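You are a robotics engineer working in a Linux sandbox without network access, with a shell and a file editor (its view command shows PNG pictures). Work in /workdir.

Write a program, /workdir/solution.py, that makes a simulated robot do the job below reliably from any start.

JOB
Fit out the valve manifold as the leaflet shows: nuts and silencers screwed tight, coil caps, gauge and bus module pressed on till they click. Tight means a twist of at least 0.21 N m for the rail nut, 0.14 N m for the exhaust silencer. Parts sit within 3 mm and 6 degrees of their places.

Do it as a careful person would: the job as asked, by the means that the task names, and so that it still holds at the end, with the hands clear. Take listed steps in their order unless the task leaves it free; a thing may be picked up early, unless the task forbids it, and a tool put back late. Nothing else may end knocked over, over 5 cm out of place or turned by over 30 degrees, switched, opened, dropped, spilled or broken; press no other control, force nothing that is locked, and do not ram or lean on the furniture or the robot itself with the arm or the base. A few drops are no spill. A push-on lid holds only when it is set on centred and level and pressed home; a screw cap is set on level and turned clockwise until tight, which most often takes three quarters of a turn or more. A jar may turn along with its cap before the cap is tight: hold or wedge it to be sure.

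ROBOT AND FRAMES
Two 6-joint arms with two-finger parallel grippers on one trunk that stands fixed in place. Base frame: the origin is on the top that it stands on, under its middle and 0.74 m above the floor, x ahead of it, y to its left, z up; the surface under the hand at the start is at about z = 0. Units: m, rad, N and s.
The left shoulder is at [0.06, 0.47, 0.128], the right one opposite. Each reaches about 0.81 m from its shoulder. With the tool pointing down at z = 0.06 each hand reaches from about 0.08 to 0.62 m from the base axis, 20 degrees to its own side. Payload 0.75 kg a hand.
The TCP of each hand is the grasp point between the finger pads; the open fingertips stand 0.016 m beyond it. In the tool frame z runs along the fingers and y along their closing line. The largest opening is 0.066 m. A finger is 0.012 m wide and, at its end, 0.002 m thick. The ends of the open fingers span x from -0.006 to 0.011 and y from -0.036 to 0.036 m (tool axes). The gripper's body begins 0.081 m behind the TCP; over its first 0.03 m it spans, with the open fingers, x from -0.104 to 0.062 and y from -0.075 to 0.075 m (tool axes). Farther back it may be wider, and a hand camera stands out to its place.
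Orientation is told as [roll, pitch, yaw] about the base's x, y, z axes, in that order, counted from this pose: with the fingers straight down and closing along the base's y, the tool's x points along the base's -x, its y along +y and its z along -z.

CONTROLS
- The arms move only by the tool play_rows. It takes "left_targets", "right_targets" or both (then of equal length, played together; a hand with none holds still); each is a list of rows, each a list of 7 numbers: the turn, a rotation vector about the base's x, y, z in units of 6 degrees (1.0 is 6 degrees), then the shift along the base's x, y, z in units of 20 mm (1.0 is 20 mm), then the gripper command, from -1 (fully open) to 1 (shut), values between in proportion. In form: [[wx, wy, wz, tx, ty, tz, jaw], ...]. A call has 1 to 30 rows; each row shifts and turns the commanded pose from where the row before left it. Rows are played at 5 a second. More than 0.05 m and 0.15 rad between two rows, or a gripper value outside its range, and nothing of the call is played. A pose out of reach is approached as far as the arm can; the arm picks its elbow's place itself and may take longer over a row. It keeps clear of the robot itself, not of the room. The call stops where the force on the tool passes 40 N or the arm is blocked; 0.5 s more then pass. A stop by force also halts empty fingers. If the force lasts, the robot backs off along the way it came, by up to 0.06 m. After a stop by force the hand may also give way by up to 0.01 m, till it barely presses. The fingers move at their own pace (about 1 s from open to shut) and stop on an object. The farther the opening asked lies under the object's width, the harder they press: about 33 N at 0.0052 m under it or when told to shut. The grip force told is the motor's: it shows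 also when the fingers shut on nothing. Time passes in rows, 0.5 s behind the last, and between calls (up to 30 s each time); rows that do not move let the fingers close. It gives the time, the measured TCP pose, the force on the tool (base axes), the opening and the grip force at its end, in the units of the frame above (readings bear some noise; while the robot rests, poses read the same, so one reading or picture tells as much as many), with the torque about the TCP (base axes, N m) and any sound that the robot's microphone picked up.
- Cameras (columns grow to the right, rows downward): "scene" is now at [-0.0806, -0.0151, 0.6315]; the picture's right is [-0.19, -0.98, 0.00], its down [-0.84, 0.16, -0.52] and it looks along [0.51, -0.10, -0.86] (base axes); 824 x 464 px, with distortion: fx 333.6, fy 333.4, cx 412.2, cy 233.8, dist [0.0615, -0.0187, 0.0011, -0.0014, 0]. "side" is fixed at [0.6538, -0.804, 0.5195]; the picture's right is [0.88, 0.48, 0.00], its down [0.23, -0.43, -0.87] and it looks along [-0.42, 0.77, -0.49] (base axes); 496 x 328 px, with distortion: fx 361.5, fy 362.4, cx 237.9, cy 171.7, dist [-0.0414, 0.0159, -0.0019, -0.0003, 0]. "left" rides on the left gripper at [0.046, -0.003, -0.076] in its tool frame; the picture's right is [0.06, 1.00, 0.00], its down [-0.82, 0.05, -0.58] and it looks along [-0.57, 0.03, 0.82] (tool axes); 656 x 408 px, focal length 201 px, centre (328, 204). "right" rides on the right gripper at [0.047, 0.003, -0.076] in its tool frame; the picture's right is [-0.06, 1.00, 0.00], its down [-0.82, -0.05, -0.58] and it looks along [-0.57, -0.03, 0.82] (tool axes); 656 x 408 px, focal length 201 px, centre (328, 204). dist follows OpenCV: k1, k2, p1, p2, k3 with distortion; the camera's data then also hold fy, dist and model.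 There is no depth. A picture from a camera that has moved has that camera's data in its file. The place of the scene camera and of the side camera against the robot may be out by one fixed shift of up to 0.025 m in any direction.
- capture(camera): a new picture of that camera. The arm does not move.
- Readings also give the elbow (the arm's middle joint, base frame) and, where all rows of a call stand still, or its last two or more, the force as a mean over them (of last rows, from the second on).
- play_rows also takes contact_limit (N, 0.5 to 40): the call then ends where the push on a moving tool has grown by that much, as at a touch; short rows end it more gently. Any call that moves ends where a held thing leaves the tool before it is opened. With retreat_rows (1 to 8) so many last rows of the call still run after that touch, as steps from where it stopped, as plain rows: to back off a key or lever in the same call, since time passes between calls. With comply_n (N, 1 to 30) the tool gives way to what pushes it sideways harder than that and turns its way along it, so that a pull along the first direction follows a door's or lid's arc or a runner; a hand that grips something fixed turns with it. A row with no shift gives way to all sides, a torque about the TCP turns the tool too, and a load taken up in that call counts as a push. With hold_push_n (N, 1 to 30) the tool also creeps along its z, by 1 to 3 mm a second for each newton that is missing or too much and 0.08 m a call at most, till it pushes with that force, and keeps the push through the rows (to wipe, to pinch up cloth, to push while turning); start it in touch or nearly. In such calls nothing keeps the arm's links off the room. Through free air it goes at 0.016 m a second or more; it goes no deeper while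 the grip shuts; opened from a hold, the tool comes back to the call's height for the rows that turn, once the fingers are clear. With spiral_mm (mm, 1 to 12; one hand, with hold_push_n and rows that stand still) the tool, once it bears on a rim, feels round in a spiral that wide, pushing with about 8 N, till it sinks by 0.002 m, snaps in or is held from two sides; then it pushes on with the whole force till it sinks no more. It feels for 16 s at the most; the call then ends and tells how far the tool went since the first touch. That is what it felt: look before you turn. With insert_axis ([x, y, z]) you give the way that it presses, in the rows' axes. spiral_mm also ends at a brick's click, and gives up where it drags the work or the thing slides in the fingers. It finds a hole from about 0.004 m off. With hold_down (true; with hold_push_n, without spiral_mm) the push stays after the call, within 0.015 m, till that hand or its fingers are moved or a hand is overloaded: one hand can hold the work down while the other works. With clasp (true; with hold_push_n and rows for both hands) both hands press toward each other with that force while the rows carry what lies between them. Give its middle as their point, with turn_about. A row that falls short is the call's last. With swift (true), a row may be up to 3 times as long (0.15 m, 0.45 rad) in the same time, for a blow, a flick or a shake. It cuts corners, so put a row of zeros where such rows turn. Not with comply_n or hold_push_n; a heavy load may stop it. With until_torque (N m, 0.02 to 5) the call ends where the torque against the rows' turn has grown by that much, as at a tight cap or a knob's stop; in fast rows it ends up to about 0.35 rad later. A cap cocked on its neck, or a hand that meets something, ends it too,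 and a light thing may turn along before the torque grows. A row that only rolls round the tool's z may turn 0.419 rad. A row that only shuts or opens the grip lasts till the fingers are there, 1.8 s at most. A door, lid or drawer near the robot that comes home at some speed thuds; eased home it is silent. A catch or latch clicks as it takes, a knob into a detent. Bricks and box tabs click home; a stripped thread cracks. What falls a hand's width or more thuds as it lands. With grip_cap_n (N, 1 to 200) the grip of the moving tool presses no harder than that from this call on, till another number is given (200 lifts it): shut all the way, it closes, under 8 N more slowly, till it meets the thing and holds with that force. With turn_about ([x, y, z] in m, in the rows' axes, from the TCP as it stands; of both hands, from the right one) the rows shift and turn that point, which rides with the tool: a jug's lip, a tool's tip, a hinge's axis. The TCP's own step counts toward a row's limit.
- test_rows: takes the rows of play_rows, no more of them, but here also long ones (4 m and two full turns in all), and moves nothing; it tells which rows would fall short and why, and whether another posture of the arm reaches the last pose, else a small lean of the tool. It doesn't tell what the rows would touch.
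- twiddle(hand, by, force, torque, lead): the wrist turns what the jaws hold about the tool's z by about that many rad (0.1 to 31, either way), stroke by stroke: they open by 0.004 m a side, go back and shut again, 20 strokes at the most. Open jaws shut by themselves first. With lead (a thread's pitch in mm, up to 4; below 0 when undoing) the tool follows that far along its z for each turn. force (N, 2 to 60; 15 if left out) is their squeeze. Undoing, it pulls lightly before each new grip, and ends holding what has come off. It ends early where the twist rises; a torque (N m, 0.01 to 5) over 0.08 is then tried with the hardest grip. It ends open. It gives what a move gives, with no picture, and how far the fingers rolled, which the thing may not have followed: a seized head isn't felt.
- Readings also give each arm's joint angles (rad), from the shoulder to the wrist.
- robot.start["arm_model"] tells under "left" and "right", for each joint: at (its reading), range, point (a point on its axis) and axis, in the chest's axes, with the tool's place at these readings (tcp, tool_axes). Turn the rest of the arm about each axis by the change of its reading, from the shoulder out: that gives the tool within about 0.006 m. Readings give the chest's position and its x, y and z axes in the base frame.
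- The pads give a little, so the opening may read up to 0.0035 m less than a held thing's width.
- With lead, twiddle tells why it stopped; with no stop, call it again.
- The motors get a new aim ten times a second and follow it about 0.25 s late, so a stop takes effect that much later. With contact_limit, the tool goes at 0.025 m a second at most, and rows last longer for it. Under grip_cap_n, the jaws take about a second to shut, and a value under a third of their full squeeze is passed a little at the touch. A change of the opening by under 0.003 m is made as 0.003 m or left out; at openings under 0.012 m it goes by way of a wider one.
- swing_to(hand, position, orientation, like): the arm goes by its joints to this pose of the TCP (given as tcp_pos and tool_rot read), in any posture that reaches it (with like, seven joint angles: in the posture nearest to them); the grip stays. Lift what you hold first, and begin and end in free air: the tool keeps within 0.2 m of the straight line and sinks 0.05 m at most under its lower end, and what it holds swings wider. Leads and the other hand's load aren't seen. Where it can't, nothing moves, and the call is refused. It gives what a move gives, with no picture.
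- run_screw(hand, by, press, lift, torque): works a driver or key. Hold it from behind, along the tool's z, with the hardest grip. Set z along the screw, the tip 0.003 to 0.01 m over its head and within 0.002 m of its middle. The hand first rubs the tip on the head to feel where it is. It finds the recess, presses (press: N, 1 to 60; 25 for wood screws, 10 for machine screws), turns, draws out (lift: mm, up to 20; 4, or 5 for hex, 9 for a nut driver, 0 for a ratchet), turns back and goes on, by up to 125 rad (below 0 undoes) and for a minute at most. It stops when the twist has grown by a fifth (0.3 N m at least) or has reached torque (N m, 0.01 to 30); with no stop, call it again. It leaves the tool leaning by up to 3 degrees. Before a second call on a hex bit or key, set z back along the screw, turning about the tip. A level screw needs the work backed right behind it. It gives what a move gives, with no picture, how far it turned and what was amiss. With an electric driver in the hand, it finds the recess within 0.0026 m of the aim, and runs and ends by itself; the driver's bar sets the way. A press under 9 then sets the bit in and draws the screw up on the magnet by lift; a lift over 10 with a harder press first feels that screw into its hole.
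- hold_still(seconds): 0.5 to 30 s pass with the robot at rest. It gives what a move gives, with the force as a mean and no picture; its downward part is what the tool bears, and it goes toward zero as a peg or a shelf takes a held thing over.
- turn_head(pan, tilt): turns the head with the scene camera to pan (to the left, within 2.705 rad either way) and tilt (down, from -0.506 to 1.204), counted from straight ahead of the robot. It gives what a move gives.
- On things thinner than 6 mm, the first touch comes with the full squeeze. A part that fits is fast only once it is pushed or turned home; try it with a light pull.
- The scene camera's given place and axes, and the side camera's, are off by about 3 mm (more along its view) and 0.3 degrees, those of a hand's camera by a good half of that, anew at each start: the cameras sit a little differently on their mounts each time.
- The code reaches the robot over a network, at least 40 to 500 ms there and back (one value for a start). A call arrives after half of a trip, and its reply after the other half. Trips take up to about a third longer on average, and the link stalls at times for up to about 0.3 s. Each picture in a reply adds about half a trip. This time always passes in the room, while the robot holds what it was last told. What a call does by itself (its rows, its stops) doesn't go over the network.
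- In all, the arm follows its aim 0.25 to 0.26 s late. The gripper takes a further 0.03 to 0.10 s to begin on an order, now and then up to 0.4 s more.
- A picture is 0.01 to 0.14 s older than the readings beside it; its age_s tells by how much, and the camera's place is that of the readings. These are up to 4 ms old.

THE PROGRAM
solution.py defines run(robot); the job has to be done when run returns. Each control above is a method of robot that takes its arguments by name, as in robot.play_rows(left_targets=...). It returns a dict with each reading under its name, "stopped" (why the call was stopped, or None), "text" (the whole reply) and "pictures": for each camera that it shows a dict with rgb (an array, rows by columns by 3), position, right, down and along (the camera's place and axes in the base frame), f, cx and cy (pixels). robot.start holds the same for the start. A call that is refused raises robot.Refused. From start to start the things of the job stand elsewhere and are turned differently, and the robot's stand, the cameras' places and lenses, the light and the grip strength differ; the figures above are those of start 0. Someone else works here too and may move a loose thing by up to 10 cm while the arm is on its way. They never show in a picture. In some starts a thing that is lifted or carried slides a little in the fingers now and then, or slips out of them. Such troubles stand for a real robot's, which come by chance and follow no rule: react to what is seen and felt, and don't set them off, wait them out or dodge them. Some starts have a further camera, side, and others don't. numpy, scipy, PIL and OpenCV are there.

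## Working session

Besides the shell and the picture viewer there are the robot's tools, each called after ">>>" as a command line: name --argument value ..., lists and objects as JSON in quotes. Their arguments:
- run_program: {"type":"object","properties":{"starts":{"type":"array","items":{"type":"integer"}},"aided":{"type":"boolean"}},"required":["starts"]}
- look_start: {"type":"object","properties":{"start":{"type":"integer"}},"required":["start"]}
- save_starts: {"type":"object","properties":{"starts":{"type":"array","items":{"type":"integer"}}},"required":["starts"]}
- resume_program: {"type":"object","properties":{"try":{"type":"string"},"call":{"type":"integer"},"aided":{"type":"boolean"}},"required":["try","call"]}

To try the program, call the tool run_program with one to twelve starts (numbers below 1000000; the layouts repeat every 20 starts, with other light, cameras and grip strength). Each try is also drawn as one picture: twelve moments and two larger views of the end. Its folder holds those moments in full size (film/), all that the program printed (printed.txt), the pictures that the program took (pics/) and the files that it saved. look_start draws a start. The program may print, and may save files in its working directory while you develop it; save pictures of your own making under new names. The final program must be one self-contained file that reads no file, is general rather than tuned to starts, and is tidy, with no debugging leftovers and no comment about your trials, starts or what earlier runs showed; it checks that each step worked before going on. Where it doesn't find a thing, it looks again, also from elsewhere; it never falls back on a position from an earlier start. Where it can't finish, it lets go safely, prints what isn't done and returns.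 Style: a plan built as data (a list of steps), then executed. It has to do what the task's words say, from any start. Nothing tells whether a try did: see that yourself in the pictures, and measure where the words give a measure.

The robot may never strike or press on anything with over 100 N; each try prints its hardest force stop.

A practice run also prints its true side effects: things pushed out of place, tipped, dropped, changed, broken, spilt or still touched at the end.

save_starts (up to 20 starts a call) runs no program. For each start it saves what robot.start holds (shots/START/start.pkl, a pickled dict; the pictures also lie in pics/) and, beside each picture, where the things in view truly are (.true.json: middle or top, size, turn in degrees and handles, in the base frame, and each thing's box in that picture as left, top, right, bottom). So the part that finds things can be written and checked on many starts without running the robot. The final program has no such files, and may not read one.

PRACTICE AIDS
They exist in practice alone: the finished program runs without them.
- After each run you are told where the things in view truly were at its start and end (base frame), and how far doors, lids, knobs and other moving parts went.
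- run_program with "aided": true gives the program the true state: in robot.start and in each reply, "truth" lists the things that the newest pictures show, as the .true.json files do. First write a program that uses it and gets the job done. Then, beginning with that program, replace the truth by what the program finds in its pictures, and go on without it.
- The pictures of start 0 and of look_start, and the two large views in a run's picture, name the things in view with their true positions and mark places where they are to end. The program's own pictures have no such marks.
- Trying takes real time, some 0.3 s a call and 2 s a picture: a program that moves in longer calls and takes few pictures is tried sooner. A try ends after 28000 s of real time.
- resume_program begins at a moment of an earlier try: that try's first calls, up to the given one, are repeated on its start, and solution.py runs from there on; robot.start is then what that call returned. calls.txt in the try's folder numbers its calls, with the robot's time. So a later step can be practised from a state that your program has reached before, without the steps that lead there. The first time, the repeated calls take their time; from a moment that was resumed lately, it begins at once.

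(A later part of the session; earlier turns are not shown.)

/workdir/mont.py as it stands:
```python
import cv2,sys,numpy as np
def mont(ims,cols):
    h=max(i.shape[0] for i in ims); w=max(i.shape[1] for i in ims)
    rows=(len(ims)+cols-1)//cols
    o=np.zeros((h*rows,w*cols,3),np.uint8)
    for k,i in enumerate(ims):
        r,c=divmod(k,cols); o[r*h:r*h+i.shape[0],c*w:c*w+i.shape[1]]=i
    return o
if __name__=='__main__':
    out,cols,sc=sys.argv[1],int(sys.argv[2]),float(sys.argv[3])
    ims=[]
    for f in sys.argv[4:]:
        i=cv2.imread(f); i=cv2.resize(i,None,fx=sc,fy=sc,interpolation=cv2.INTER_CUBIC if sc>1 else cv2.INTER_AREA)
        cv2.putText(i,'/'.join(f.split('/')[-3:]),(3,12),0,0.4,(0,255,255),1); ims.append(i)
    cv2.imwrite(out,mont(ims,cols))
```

```bash
cd /workdir && cat src/g_bench.py src/f_search.py
```

```text
# ----------------------------------------------------------------------------------- the bench

@dataclass(eq=False)
class Part:
    kind: Kind
    pose: np.ndarray
    seen_from: float = 1.0
    fitted: bool = False
    moves: int = 0
    turned: float = 0.0
    missed_from: tuple = ()

    @property
    def middle(self):
        return apply(self.pose, self.kind.shape.middle)


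@dataclass(eq=False)
class Seat:
    """A place for a part, as a pose in the manifold's frame.

    Coming down, the part meets it at the height entry. It then sinks to the height rest, and the
    remainder of the way it has to be pressed or screwed. A round part with a dial has to be
    turned so that the dial reads from the front.
    """
    name: str
    kind: Kind
    place: np.ndarray
    entry: float = 0.0
    rest: float = 0.0
    dial: bool = False


def misfit(kind, T, goal):
    """How far a part at T is from a goal pose: aside, above and turned."""
    local, (*aside, above) = inverse(goal) @ T, T[:3, 3] - goal[:3, 3]
    turn = wrap(heading(local), 2 * np.pi / kind.folds) * (kind.folds != ROUND)
    return norm(aside), above, np.hypot(lean(local), turn)


class Bench:
    """What is known of the things on the table, kept up to date from the pictures."""

    CLOSE = 0.24
    SURE, LIKELY = 0.8, 0.55

    def __init__(self, arms, manifold, leaflet):
        self.arms = arms
        self.calibration = Calibration(arms, manifold)
        self.leaflet = inverse(manifold) @ leaflet
        self.parts = []
        self.ruled_out = []
        self.upset = {GAUGE}

    @property
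    def manifold(self):
        return self.calibration.manifold

    def lying(self):
        return [part for part in self.parts if all(part is not arm.load for arm in self.arms)]

    def loose(self, kind=None):
        return [part for part in self.lying() if not part.fitted and kind in (None, part.kind)]

    def placed(self, but=None):
        """Everything that stands on the table, as (shape, pose) pairs."""
        return ([(MANIFOLD, self.manifold), (RACK, self.manifold),
                 (LEAFLET, self.manifold @ self.leaflet), (TRUNK, np.eye(4))]
                + [(part.kind.shape, part.pose) for part in self.lying() if part is not but])

    def obstacles(self, but=None):
        return self.placed(but) + [(WALLS, self.manifold)]

    def goal(self, seat):
        return self.manifold @ seat.place

    def sits(self, seat, T):
        """Whether a part at T rests in a seat."""
        aside, above, turned = misfit(seat.kind, T, self.goal(seat))
        slack = 3 * MM + seat.kind.shape.radius / 50
        return aside < slack and above < seat.rest + 2.7 * MM and turned < 7 * DEG

    def forget(self, part):
        self.parts.remove(part)
        self.ruled_out.append(part)

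    def locate(self, picture, part, freedom=leeway(3, 3)):
        """Corrects the pose of a part that may be tilted; tells whether it is there."""
        others = picture.behind_or_before(part.kind.shape, part.pose, self.placed(but=part))
        score, T = refine(picture, part.kind.shape, part.pose, others, freedom)
        log('  locate', part.kind.name, '%.2f' % score, off(T, part.pose), truth_near(part.kind.name, T[:3, 3]))  # DEV
        if score > 0.5:
            part.pose = T
        return score > 0.5

    def look(self, arm, touching=False):
        """A picture from a hand, which also tells where the hand is and how it holds its load."""
        picture = arm.picture(self.placed())
        if arm.load:
            picture.riders.append((arm.load.kind.shape, inverse(arm.mount) @ arm.hold))
        self.find_hand(arm, picture)
        if arm.load:
            picture.riders.pop()
            self.find_load(arm, picture, touching)
        keep(picture, self, arm)  # DEV
        return picture

    def find_hand(self, arm, picture):
        """Improves the calibration if the picture shows enough of the manifold."""
        if norm(arm.tool[:2, 3] - self.manifold[:2, 3]) > 0.27:
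            return
        freedom, pivot = self.calibration.freedom(arm), arm.tool[:3, 3]
        spread = norm(freedom[:3], 2) + norm(freedom[3:], 2) / 0.2
        if spread > 2 * DEG:
            turn_to_fit(picture, self.placed()[:1], min(1.2 * spread, 14 * DEG))
        sightings = [Sighting(*pair, trust=pair[0] is MANIFOLD) for pair in self.placed()]
        match(picture, sightings, freedom, pivot, spans=(9, 5) if spread > 2 * DEG else (5,))
        pivot = (picture.pose @ inverse(arm.nominal_mount))[:3, 3]
        doubt = match(picture, sightings, leeway(2, 6), pivot, spans=(3, 2))
        tw = twist_between(arm.tool, picture.pose @ inverse(arm.mount))  # DEV
        log('  hand sup %.2f ext %.0f' % (sightings[0].support, sightings[0].extent), 'innov', tw[:3] / DEG, tw[3:] / MM, 'sd', np.sqrt(np.diag(doubt))[3:] / MM * 10)  # DEV
        if sightings[0].support > 0.8 and sightings[0].extent > 150:
            before = self.manifold
            arm.bloom += 0.3 * (picture.bloom - arm.bloom)
            self.calibration.add(arm, picture.pose, doubt)
            for part in self.parts:
                part.pose = self.manifold @ inverse(before) @ part.pose
        picture.pose, picture.bloom = arm.tool @ arm.mount, arm.bloom

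    def find_load(self, arm, picture, touching):
        """Finds how the part sits in the fingers, where it may have slid or swung.

        A part that is touching its seat shows badly, so then only a clear change counts.
        """
        shape, tool = arm.load.kind.shape, arm.tool
        sliding = np.kron(np.eye(2), tool[:3, :3]) @ leeway((1, 3, 1), (1.5, 0.5, 1.2))
        others = picture.behind_or_before(shape, tool @ arm.hold, self.placed())

        def fit(T, freedom=sliding):
            sighting = Sighting(shape, T, freedom, trust=0.3)
            match(picture, [sighting] + [Sighting(*other, trust=0) for other in others])
            return sighting

        def swung(angle):
            slid = [tool @ nudge(np.r_[0, angle, 0, x * MM, 0, z * MM], UP * 0.01) @ arm.hold
                    for x in range(-8, 9, 4) for z in range(-8, 9, 4)]
            return max(slid, key=lambda T: best_turn(picture, [(shape, T)] + others, NO_TURN, 6)[0])

        def merit(sighting):
            moved = norm(apply(sighting.pose - tool @ arm.hold, shape.points), axis=1).mean()
            bonus = 1 + (sighting is expected) * (0.6 if touching else 0.1)
            return bonus * sighting.support ** 2 / (1 + (moved / 0.016) ** 2)

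        best = expected = fit(tool @ arm.hold, None if touching else sliding)
        if expected.support < 0.85:
            rivals = [tool @ arm.hold] + [swung(angle * DEG) for angle in range(-36, 37, 12)]
            best = max(expected, *(fit(fit(T).pose) for T in rivals), key=merit)
        tw = twist_between(arm.hold, inverse(tool) @ best.pose)  # DEV
        log('  load sup %.2f>%.2f ext %.0f' % (expected.support, best.support, best.extent), 'change', tw[:3] / DEG, tw[3:] / MM)  # DEV
        if best.support > 0.55:
            arm.hold = inverse(tool) @ best.pose

    def overview(self, data):
        """A picture from a fixed camera, with the camera's place corrected by the manifold."""
        picture = Picture(data, placed=self.placed())
        turn_to_fit(picture, self.placed()[:1], 2.5 * DEG)
        middle = self.manifold[:3, 3]
        pixel, picture.pose = picture.pixels(middle), camera_pose(data)
        picture.pose[:3, 3] += middle - picture.on_level(pixel, middle[2])[0]
        bodies = [pair for arm in self.arms for pair in arm.body()]
        sightings = [Sighting(*pair, trust=pair[0] is MANIFOLD) for pair in self.placed() + bodies]
        match(picture, sightings, leeway(0.3, 10), spans=(4, 2))
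        picture.riders = picture.in_view(bodies)
        keep(picture, self, None)  # DEV
        return picture

    def survey(self, picture, within=2.0):
        """Checks the loose parts that a picture shows from near enough, and seeks missing ones."""
        eye = picture.pose[:3, 3]
        for part in sorted(self.loose(), key=lambda part: norm(part.middle - eye)):
            if norm(part.middle - eye) < within:
                self.check(picture, part)
        for kind in KINDS:
            if self.missing(kind):
                self.seek(picture, kind, within)

    def missing(self, kind):
        return max(kind.count - sum(part.kind is kind for part in self.parts), 0)

    def check(self, picture, part):
        """Corrects the pose of a loose part, or forgets the part if it isn't there.

        The rail shows too faintly on the manifold for one picture to rule it out.
        """
        shape, distance = part.kind.shape, norm(part.middle - picture.pose[:3, 3])
        others = picture.behind_or_before(shape, part.pose, self.placed(but=part), 0.06)
        if exposure(picture, shape, part.pose, others) < 0.6:
            return
        if part.kind is RAIL and part.middle[2] > DECK * MM:
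            self.locate(picture, part, leeway(1, 2))
            part.seen_from = min(part.seen_from, distance)
            return
        score, T = best_fit(picture, shape, [part.pose], others, 0.012)
        crowded = clearance(shape, T, others) < 6 * MM
        if crowded and self.may_be_propped(picture, part.kind, part.pose):
            score, T = max((score, T), free_fit(picture, shape, T, others), key=lambda fit: fit[0])
        if self.credit(part.kind, score, T) < (self.SURE if distance < self.CLOSE else self.LIKELY):
            spot = pose(rot_z(heading(part.pose)), [*part.middle[:2], self.manifold[2, 3]])
            score, T = self.recognise(picture, part.kind, spot, others, (score, T))
        log('  check', part.kind.name, '%.2f d=%.2f' % (score, distance), T[:3, 3] / MM, 'moved', (T[:3, 3] - part.pose[:3, 3]) / MM, 'lean %.0f' % (lean(T) / DEG))  # DEV
        if score > self.LIKELY:
            if distance < max(self.CLOSE, part.seen_from):
                part.pose, part.seen_from = T, distance
        elif distance < self.CLOSE or score < 0.35:
            self.forget(part)

    def credit(self, kind, score, T):
        """A fit's score, less what speaks against a part having fallen over."""
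        return score - (lean(T) > 20 * DEG) * (0.06 if kind in self.upset else 0.2)

    def may_be_propped(self, picture, kind, T):
        """Whether a part near T may lie on or against something, and the picture can tell."""
        return kind in self.upset and norm(T[:3, 3] - picture.pose[:3, 3]) < 1.4 * self.CLOSE

    def recognise(self, picture, kind, spot, others, *fits):
        """The most credible fit of a kind of part at a spot, counting in some known fits."""
        upright = identify(picture, kind, spot, others, fallen=False)
        fits = [upright, *fits]
        close = norm(spot[:3, 3] - picture.pose[:3, 3]) < self.CLOSE
        if kind in self.upset or close and upright[0] < self.SURE:
            fits.append(identify(picture, kind, spot, others, fallen=True))
        if self.may_be_propped(picture, kind, spot) and max(score for score, _ in fits) < 0.88:
            fits.append(identify_propped(picture, kind, spot, others))
        return max(fits, key=lambda fit: self.credit(kind, *fit))

    def seek(self, picture, kind, within):
        """Adds the likeliest parts of a kind that a picture shows."""
        eye, placed, fits = picture.pose[:3, 3], self.placed(), []
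        for spot in patches(picture, kind, self.manifold, placed):
            distance = norm(spot[:3, 3] - eye)
            taken = [T[:3, 3] for score, T in fits if score > 0.65]
            if distance > self.CLOSE:
                taken += [part.middle for part in self.ruled_out if part.kind is kind]
            fresh = all(norm(spot[:2, 3] - point[:2]) > kind.shape.radius for point in taken)
            if fresh and distance < within:
                score, T = self.recognise(picture, kind, spot, placed)
                if score > self.LIKELY and exposure(picture, kind.shape, T, placed, 0.2) > 0.7:
                    fits.append((score, T))
            if sum(score > self.SURE for score, _ in fits) >= self.missing(kind):
                break
        for score, T in sorted(fits, key=lambda fit: -fit[0]):
            part = Part(kind, T, norm(T[:3, 3] - eye))
            if self.missing(kind) and gap_to(part.middle[None], self.placed()) > 4 * MM:
                self.parts.append(part)
                log('  found', kind.name, '%.2f' % score, T[:3, 3] / MM, 'lean %.0f' % (lean(T) / DEG))  # DEV


# ------------------------------------------------------------------------------------ searching

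NO_TURN = np.eye(3, dtype="f4")[None]
CELL = 2.5 * MM
LEVELS = np.array([0, RACK_TOP, DECK, DECK + 20, DECK + 34, DECK + 48]) * MM


def lookalikes(colour):
    """The colours that may be taken for a colour."""
    if colour in ("metal", "steel", "white"):
        return "metal", "steel", "white", "slate", "black", "chrome"
    if colour in ("brass", "yellow"):
        return "brass", "yellow", "chrome"
    return ("black", "slate") if colour == "black" else (colour,)


def find_manifold(picture):
    """The manifold's pose in a picture of the whole table, or None."""
    poses = [pose(rot_z(-90 * DEG), (x, y, 0))
             for x in np.arange(0.2, 0.5, 0.08) for y in np.arange(-0.24, 0.25, 0.08)]
    rough = scan(picture, MANIFOLD, poses, [], 0.044, 0.004)[:3]
    poses = [T @ pose(rot_z(angle * DEG)) for _, T in rough for angle in range(-6, 7, 2)]
    best = scan(picture, MANIFOLD, poses, [], 0.01, 0.002)[0][1]
    sighting = Sighting(MANIFOLD, best, leeway((0, 0, 2), (10, 10, 0)))
    match(picture, [sighting], leeway(0.3, 6), spans=(3, 2))
    return sighting.pose if sighting.support > 0.6 else None


def find_leaflet(picture, manifold):
    """The pose of the leaflet, which stands behind the manifold."""
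    poses = [manifold @ pose(rot_z(angle * DEG), (x, 0.235, 0))
             for x in np.arange(-0.24, 0.25, 0.06) for angle in (-6, -2, 2, 6)]
    best = scan(picture, LEAFLET, poses, [], 0.04, 0.005)[0][1]
    sighting = Sighting(LEAFLET, best, leeway((0, 0, 3), (8, 8, 0)))
    match(picture, [sighting], spans=(4, 2))
    return sighting.pose


def exposure(picture, shape, T, others, size=1.0):
    """The share of a shape, shrunk to a size, that lies in the picture with nothing before it."""
    points = shape.middle + size * (shape.edges[::4, 0] - shape.middle)
    points = apply(inverse(picture.pose) @ T, points)
    ranges = cast(picture.in_view(others + [(shape, T)]), np.zeros(3), unit(points))
    free = (ranges[3] == len(others)) | (ranges[0] > norm(points, axis=1) - MM)
    return np.mean(free & picture.holds(picture.project(points)) & (points[:, 2] > 0.02))


def shades_on_top(picture, shape, T, places):
    """The brightness at some places, given as complex numbers in mm, on the flat top of a shape."""
    points = np.stack([places.real, places.imag, 0 * places.real], -1) * MM + shape.high * UP
    return sample(picture.tones, picture.pixels(apply(T, points)))[..., 2]


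def ringed(picture, T):
    """How clearly, from 0 to 1, the flat top of a nut at T shows a ring, as its underside would."""
    spokes = np.outer(np.exp(1j * np.arange(0, 360, 10) * DEG), np.linspace(6, 12, 13))
    shade = shades_on_top(picture, NUT.shape, T, spokes)
    bumps = np.ptp(shade - np.linspace(shade[:, 0], shade[:, -1], shade.shape[1]).T, axis=1)
    eye = apply(inverse(T), picture.pose[:3, 3])
    return np.clip(np.median(bumps) / 0.06 - 1, 0, 1) * (norm(eye) < min(0.26, 1.4 * eye[2]))


def by_needle(picture, T):
    """The pose of a gauge at T with the turn that its needle shows, if that can be seen."""
    angles = np.arange(360) * DEG
    lines = np.linspace(0, 14, 15) + 1j * np.linspace(-1.5, 1.5, 13)[:, None]
    turns = np.exp(1j * angles)[:, None, None]
    left, middle, right = (shades_on_top(picture, GAUGE.shape, T, turns * (lines + aside))
                           for aside in (-2.5j, 0, 2.5j))
    ridge = np.minimum(left, right) - middle
    clearness = (np.sign(ridge) * np.sqrt(np.abs(ridge))).mean(2).max(1)
    eye = apply(inverse(T), picture.pose[:3, 3]) - GAUGE.shape.high * UP
    if clearness.max() < 0.2 or norm(eye) > min(0.3, 6 * eye[2]):
        return T
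    return T @ pose(rot_z(angles[clearness.argmax()] - NEEDLE))


def blemish(picture, shape, T, others):
    """The greatest share of one of a shape's colours that isn't there in the picture.

    Only the sockets tell the bus module's top from its other faces, so there a spot counts more.
    """
    corners, count = picture.pixels(apply(T, shape.corners)), 24
    uv = np.stack(np.meshgrid(*np.linspace(corners.min(0), corners.max(0), count).T), -1)
    _, colour, _, hit = cast(picture.in_view([(shape, T)] + others), np.zeros(3), picture.rays(uv))
    due = ((colour * (hit == 0)).reshape(count, count) * picture.holds(uv)).astype("u1")
    inner = (due > 0) & (cv2.erode(due, None) == cv2.dilate(due, None))
    wrong = picture.likeness(sample(picture.tones, uv), due) < 0.15
    if shape is BUS_MODULE.shape:
        yellow = sample(picture.shares[[COLOUR["yellow"], COLOUR["brass"]]].sum(0, "f4"), uv)
        wrong = np.maximum(wrong, 3 * (due == COLOUR["yellow"]) * (yellow < 0.1))
    return max(np.bincount(due[inner], wrong[inner], 1) / (np.bincount(due[inner], None, 1) + 30))


def buried(shape, T, others):
    """Whether a shape at T would lie deep inside something else."""
    core = apply(T, (shape.edges[::5, 0] + shape.middle) / 2)
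    return any(np.mean(other.distance(apply(inverse(place), core)) < 0) > 0.3
               for other, place in others)


def refine(picture, shape, T, others, freedom):
    """Matches one shape to a picture; gives how well it fits, from 0 to 1, and its pose."""
    sighting = Sighting(shape, T, freedom)
    match(picture, [sighting] + [Sighting(*other, trust=0) for other in others], spans=(4, 2))
    gap = np.hypot(1.5, picture.focal[0] * 1.2 * MM / norm(T[:3, 3] - picture.pose[:3, 3]))
    colours, _ = best_turn(picture, [(shape, sighting.pose)] + others, NO_TURN, gap)
    evidence = sighting.extent / (sighting.extent + 1 + 20 * shape.radius)
    score = np.sqrt(colours * sighting.support) * evidence
    score *= not buried(shape, sighting.pose, others)
    score /= 1 + 2.5 * max(blemish(picture, shape, sighting.pose, others) - 0.02, 0)
    if shape is NUT.shape:
        score -= 0.2 * ringed(picture, sighting.pose)
    return score, by_needle(picture, sighting.pose) if shape is GAUGE.shape else sighting.pose


STANDING, TUMBLED = leeway((0.3, 0.3, 8), (5, 5, 0.4)), leeway((3, 3, 8), (5, 5, 0.8))


def spun(T, shape, angle):
    """A pose turned about the upright through its shape's middle."""
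    return nudge(np.r_[UP * angle, 0, 0, 0], apply(T, shape.middle)) @ T


def best_fit(picture, shape, poses, others, reach):
    """The best fit of a shape that lies flat within reach of one of some rough poses."""
    others = picture.behind_or_before(shape, poses[0], others)
    fine = 2.5 * MM / shape.radius
    fits = []
    for _, rough in scan(picture, shape, poses, others, reach, 3 * MM)[:2]:
        nearby = [spun(rough, shape, k * fine) for k in (0, -1, 1)]
        T = scan(picture, shape, nearby, others, 4.5 * MM, 1.5 * MM)[0][1]
        fits.append(refine(picture, shape, T, others, TUMBLED if lean(T) > 0.1 else STANDING))
    return max(fits, key=lambda fit: fit[0])


def clearance(shape, T, others):
    return gap_to(apply(T, shape.points), others, enough=0.02)


def free_fit(picture, shape, T, others):
    """The best fit of a shape near a pose, however it may be tilted or raised.

    With so much freedom a middling fit comes about by chance, so it counts for less.
    """
    for size in np.array([6, 5, 4, 3]) * MM:
        middle, reach = apply(T, shape.middle), (shape.high - shape.low) / 2
        turns = T[:3, :3].T * size / np.sqrt(reach @ reach - reach ** 2)[:, None]
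        twists = np.r_[np.c_[turns, np.zeros((3, 3))],
                       [np.r_[0, 0, 0, 2 * size * unit(middle - picture.pose[:3, 3])]]]
        poses = [T] + [nudge(sign * twist, middle) @ T for twist in twists for sign in (-1, 1)]
        T = scan(picture, shape, poses, others, size, size / 2)[0][1]
    for _ in range(2):
        score, T = refine(picture, shape, T, others, leeway(8, 5))
    sunk = -min(clearance(shape, T, others), apply(T, shape.corners)[:, 2].min())
    score -= 20 * max(abs(sunk) - 3 * MM, 0)
    return score - 0.15 * (score < 0.7), T


def patches(picture, kind, manifold, placed):
    """Yields places on the table that show a kind's colour for no known reason, clearest first.

    Each comes as a pose; for the rail it also tells the direction.
    """
    leaflet = [pair for pair in placed if pair[0] is LEAFLET]
    shown = ("black", "white", "metal") if kind is GAUGE else (kind.colour,)
    odd = [(picture.shares[COLOUR[name]] > 0.8) & ~picture.cover(placed, lookalikes(name))
           for name in shown]
    bare = (picture.shares[COLOUR["table"]] > 0.99) & (kind is GAUGE)
    odd = (np.any(odd, axis=0) & ~bare & ~picture.cover(leaflet)).astype("f4")
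    x, y = np.meshgrid(np.arange(-0.64, 0.64, CELL), np.arange(-0.40, 0.38, CELL))
    ground = np.stack([x, y, DECK * MM * ((np.abs(x) < 0.145) & (np.abs(y) < 0.073))], -1)
    seen = apply(inverse(picture.pose) @ manifold, ground * [1, 1, 0] + kind.shape.middle * UP)
    uv = picture.project(seen)
    plan = sample(odd, uv) * picture.holds(uv) * (seen[..., 2] > 0.02)
    size = max(3, round(0.8 * (kind.shape.high - kind.shape.low)[:2].min() / CELL))
    if kind is GAUGE:
        rims = (cv2.blur(plan, (2, 2)) > 0.4).astype("f4")
        plan = np.maximum(plan, 0.7 * cv2.morphologyEx(rims, cv2.MORPH_CLOSE, np.ones((21, 21))))
    if kind is RAIL:
        angles = np.arange(0, 180, 3) * DEG
        along, across = np.meshgrid(*[np.arange(-54, 55)] * 2)
        disc = np.hypot(along, across) < 54
        bars = [(np.abs(across * np.cos(a) - along * np.sin(a)) < 3) & disc for a in angles]
        layers = (cv2.filter2D(plan, -1, bar.astype("f4") / bar.sum()) for bar in bars)
    else:
        angles, layers = [0], [cv2.blur(plan, (size, size)) - 0.8 * cv2.blur(plan, (33, 33))]
    density, direction = np.zeros_like(plan), np.zeros_like(plan)
    for angle, layer in zip(angles, layers):
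        direction[layer > density], density = angle, np.maximum(density, layer)
    density = cv2.GaussianBlur(density, (0, 0), 1.5)
    for _ in range(3 * kind.count + 6):
        row, column = np.unravel_index(density.argmax(), density.shape)
        if density[row, column] < 0.16:
            return
        cv2.circle(density, (int(column), int(row)), 9, 0, -1)
        yield manifold @ pose(rot_z(direction[row, column]), ground[row, column] * [1, 1, 0])


def identify(picture, kind, spot, others, fallen):
    """The best fit of a kind of part at a spot, either upright or fallen over."""
    rests = kind.rests[1:] if fallen else kind.rests[:1]
    if kind is RAIL:
        steps = [pose(rot_z(angle * DEG)) @ shift(x)
                 for x in (0, -0.04, 0.04, -0.08, 0.08) for angle in (0, -2.5, 2.5)]
    else:
        span = 180 if fallen else 360 // kind.folds
        rests += [pose(rot_z(np.pi)) @ rest for rest in rests if fallen]
        steps = [pose(rot_z(angle * DEG)) for angle in range(0, span, 15)]
    reach = 0.03 if kind is GAUGE else 0.021
    fits = [best_fit(picture, kind.shape, [spot @ step @ rest for step in steps], others, reach)
            for rest in rests]
    return max(fits, key=lambda fit: fit[0])


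def identify_propped(picture, kind, spot, others):
    """The best fit of a part that shows at a spot, if it lies on or against other things."""
    shape, eye = kind.shape, picture.pose[:3, 3]
    ray = apply(spot, shape.middle * UP) - eye
    others = picture.behind_or_before(shape, spot, others)
    attitudes = kind.attitudes
    if kind is RAIL:
        attitudes = [shift(x) @ kind.level(rot_z(yaw * DEG) @ rot_y(tilt * DEG) @ rest[:3, :3])
                     for x in (-0.06, -0.02, 0.02, 0.06) for yaw in range(-6, 7, 3)
                     for tilt in range(-21, 22, 7) for rest in kind.rests]
    poses = []
    for T, level in itertools.product(attitudes, LEVELS):
        height = level + apply(T, shape.middle)[2]
        T = pose(spot[:3, :3], [*(eye + ray * (height - eye[2]) / ray[2])[:2], level]) @ T
        if abs(clearance(shape, T, others)) < 8 * MM:
            poses.append(T)
    rough = scan(picture, shape, poses, others, 0.016, 4 * MM)[:8]
    fits = [free_fit(picture, shape, T, others) for score, T in rough if score > 0.3]
    return max(fits, key=lambda fit: fit[0], default=(0, spot))


def find_rail_on(manifold, pictures, others):
    """The pose of the rail if it lies along the manifold, or None.

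    There it is grey on grey, so it takes several pictures together to make it out.
    """
    shape = RAIL.shape

    def merit(T, reach=0.0, step=1.5 * MM):
        return np.mean([scan(each, shape, [T], others, reach, step)[0][0] for each in pictures])

    def climb(T):
        for size in np.array([3, 3, 2, 2, 1, 1]) * MM:
            T = max((T @ shift(k * size) for k in range(-30, 31, 3)), key=merit)
            for twist in np.diag([1 / 0.04, 1 / 0.1, 1 / 0.1, 1, 1, 1]) * size:
                T = max((T @ nudge(k * twist, shape.middle) for k in (0, -1, 1)), key=merit)
        return T

    poses = [manifold @ pose(rot_z(yaw * DEG), (0, y * MM, level * MM)) @ rest
             for yaw in range(-24, 25, 2) for y in range(-70, 71, 6)
             for level in (DECK + 2, DECK + 37) for rest in RAIL.rests]
    poses = [T for T in poses if abs(clearance(shape, T, others)) < 5 * MM]
    poses.sort(key=lambda T: -merit(T, 2 * MM, 2 * MM))
    best = max(map(climb, poses[:6]), key=merit)
    log('  rail on manifold %.2f' % merit(best))  # DEV
    return best if merit(best) > 0.54 else None
```

```bash
cd /workdir && ls mont.py dev/*mont* 2>/dev/null; python - <<'EOF'
import cv2,numpy as np
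names=['497_left','500_right','517_left','524_left','528_right','540_left','619_left','622_right','640_left']
T=[]
for n in names:
    im=cv2.imread(f'runs/035_start261/pics/{n}.png'); cv2.putText(im,n,(5,400),0,0.7,(0,255,255),2); T.append(im)
cv2.imwrite('v/a.png',np.vstack([np.hstack(T[i:i+3]) for i in range(0,9,3)]))
EOF
```

```text
mont.py
```

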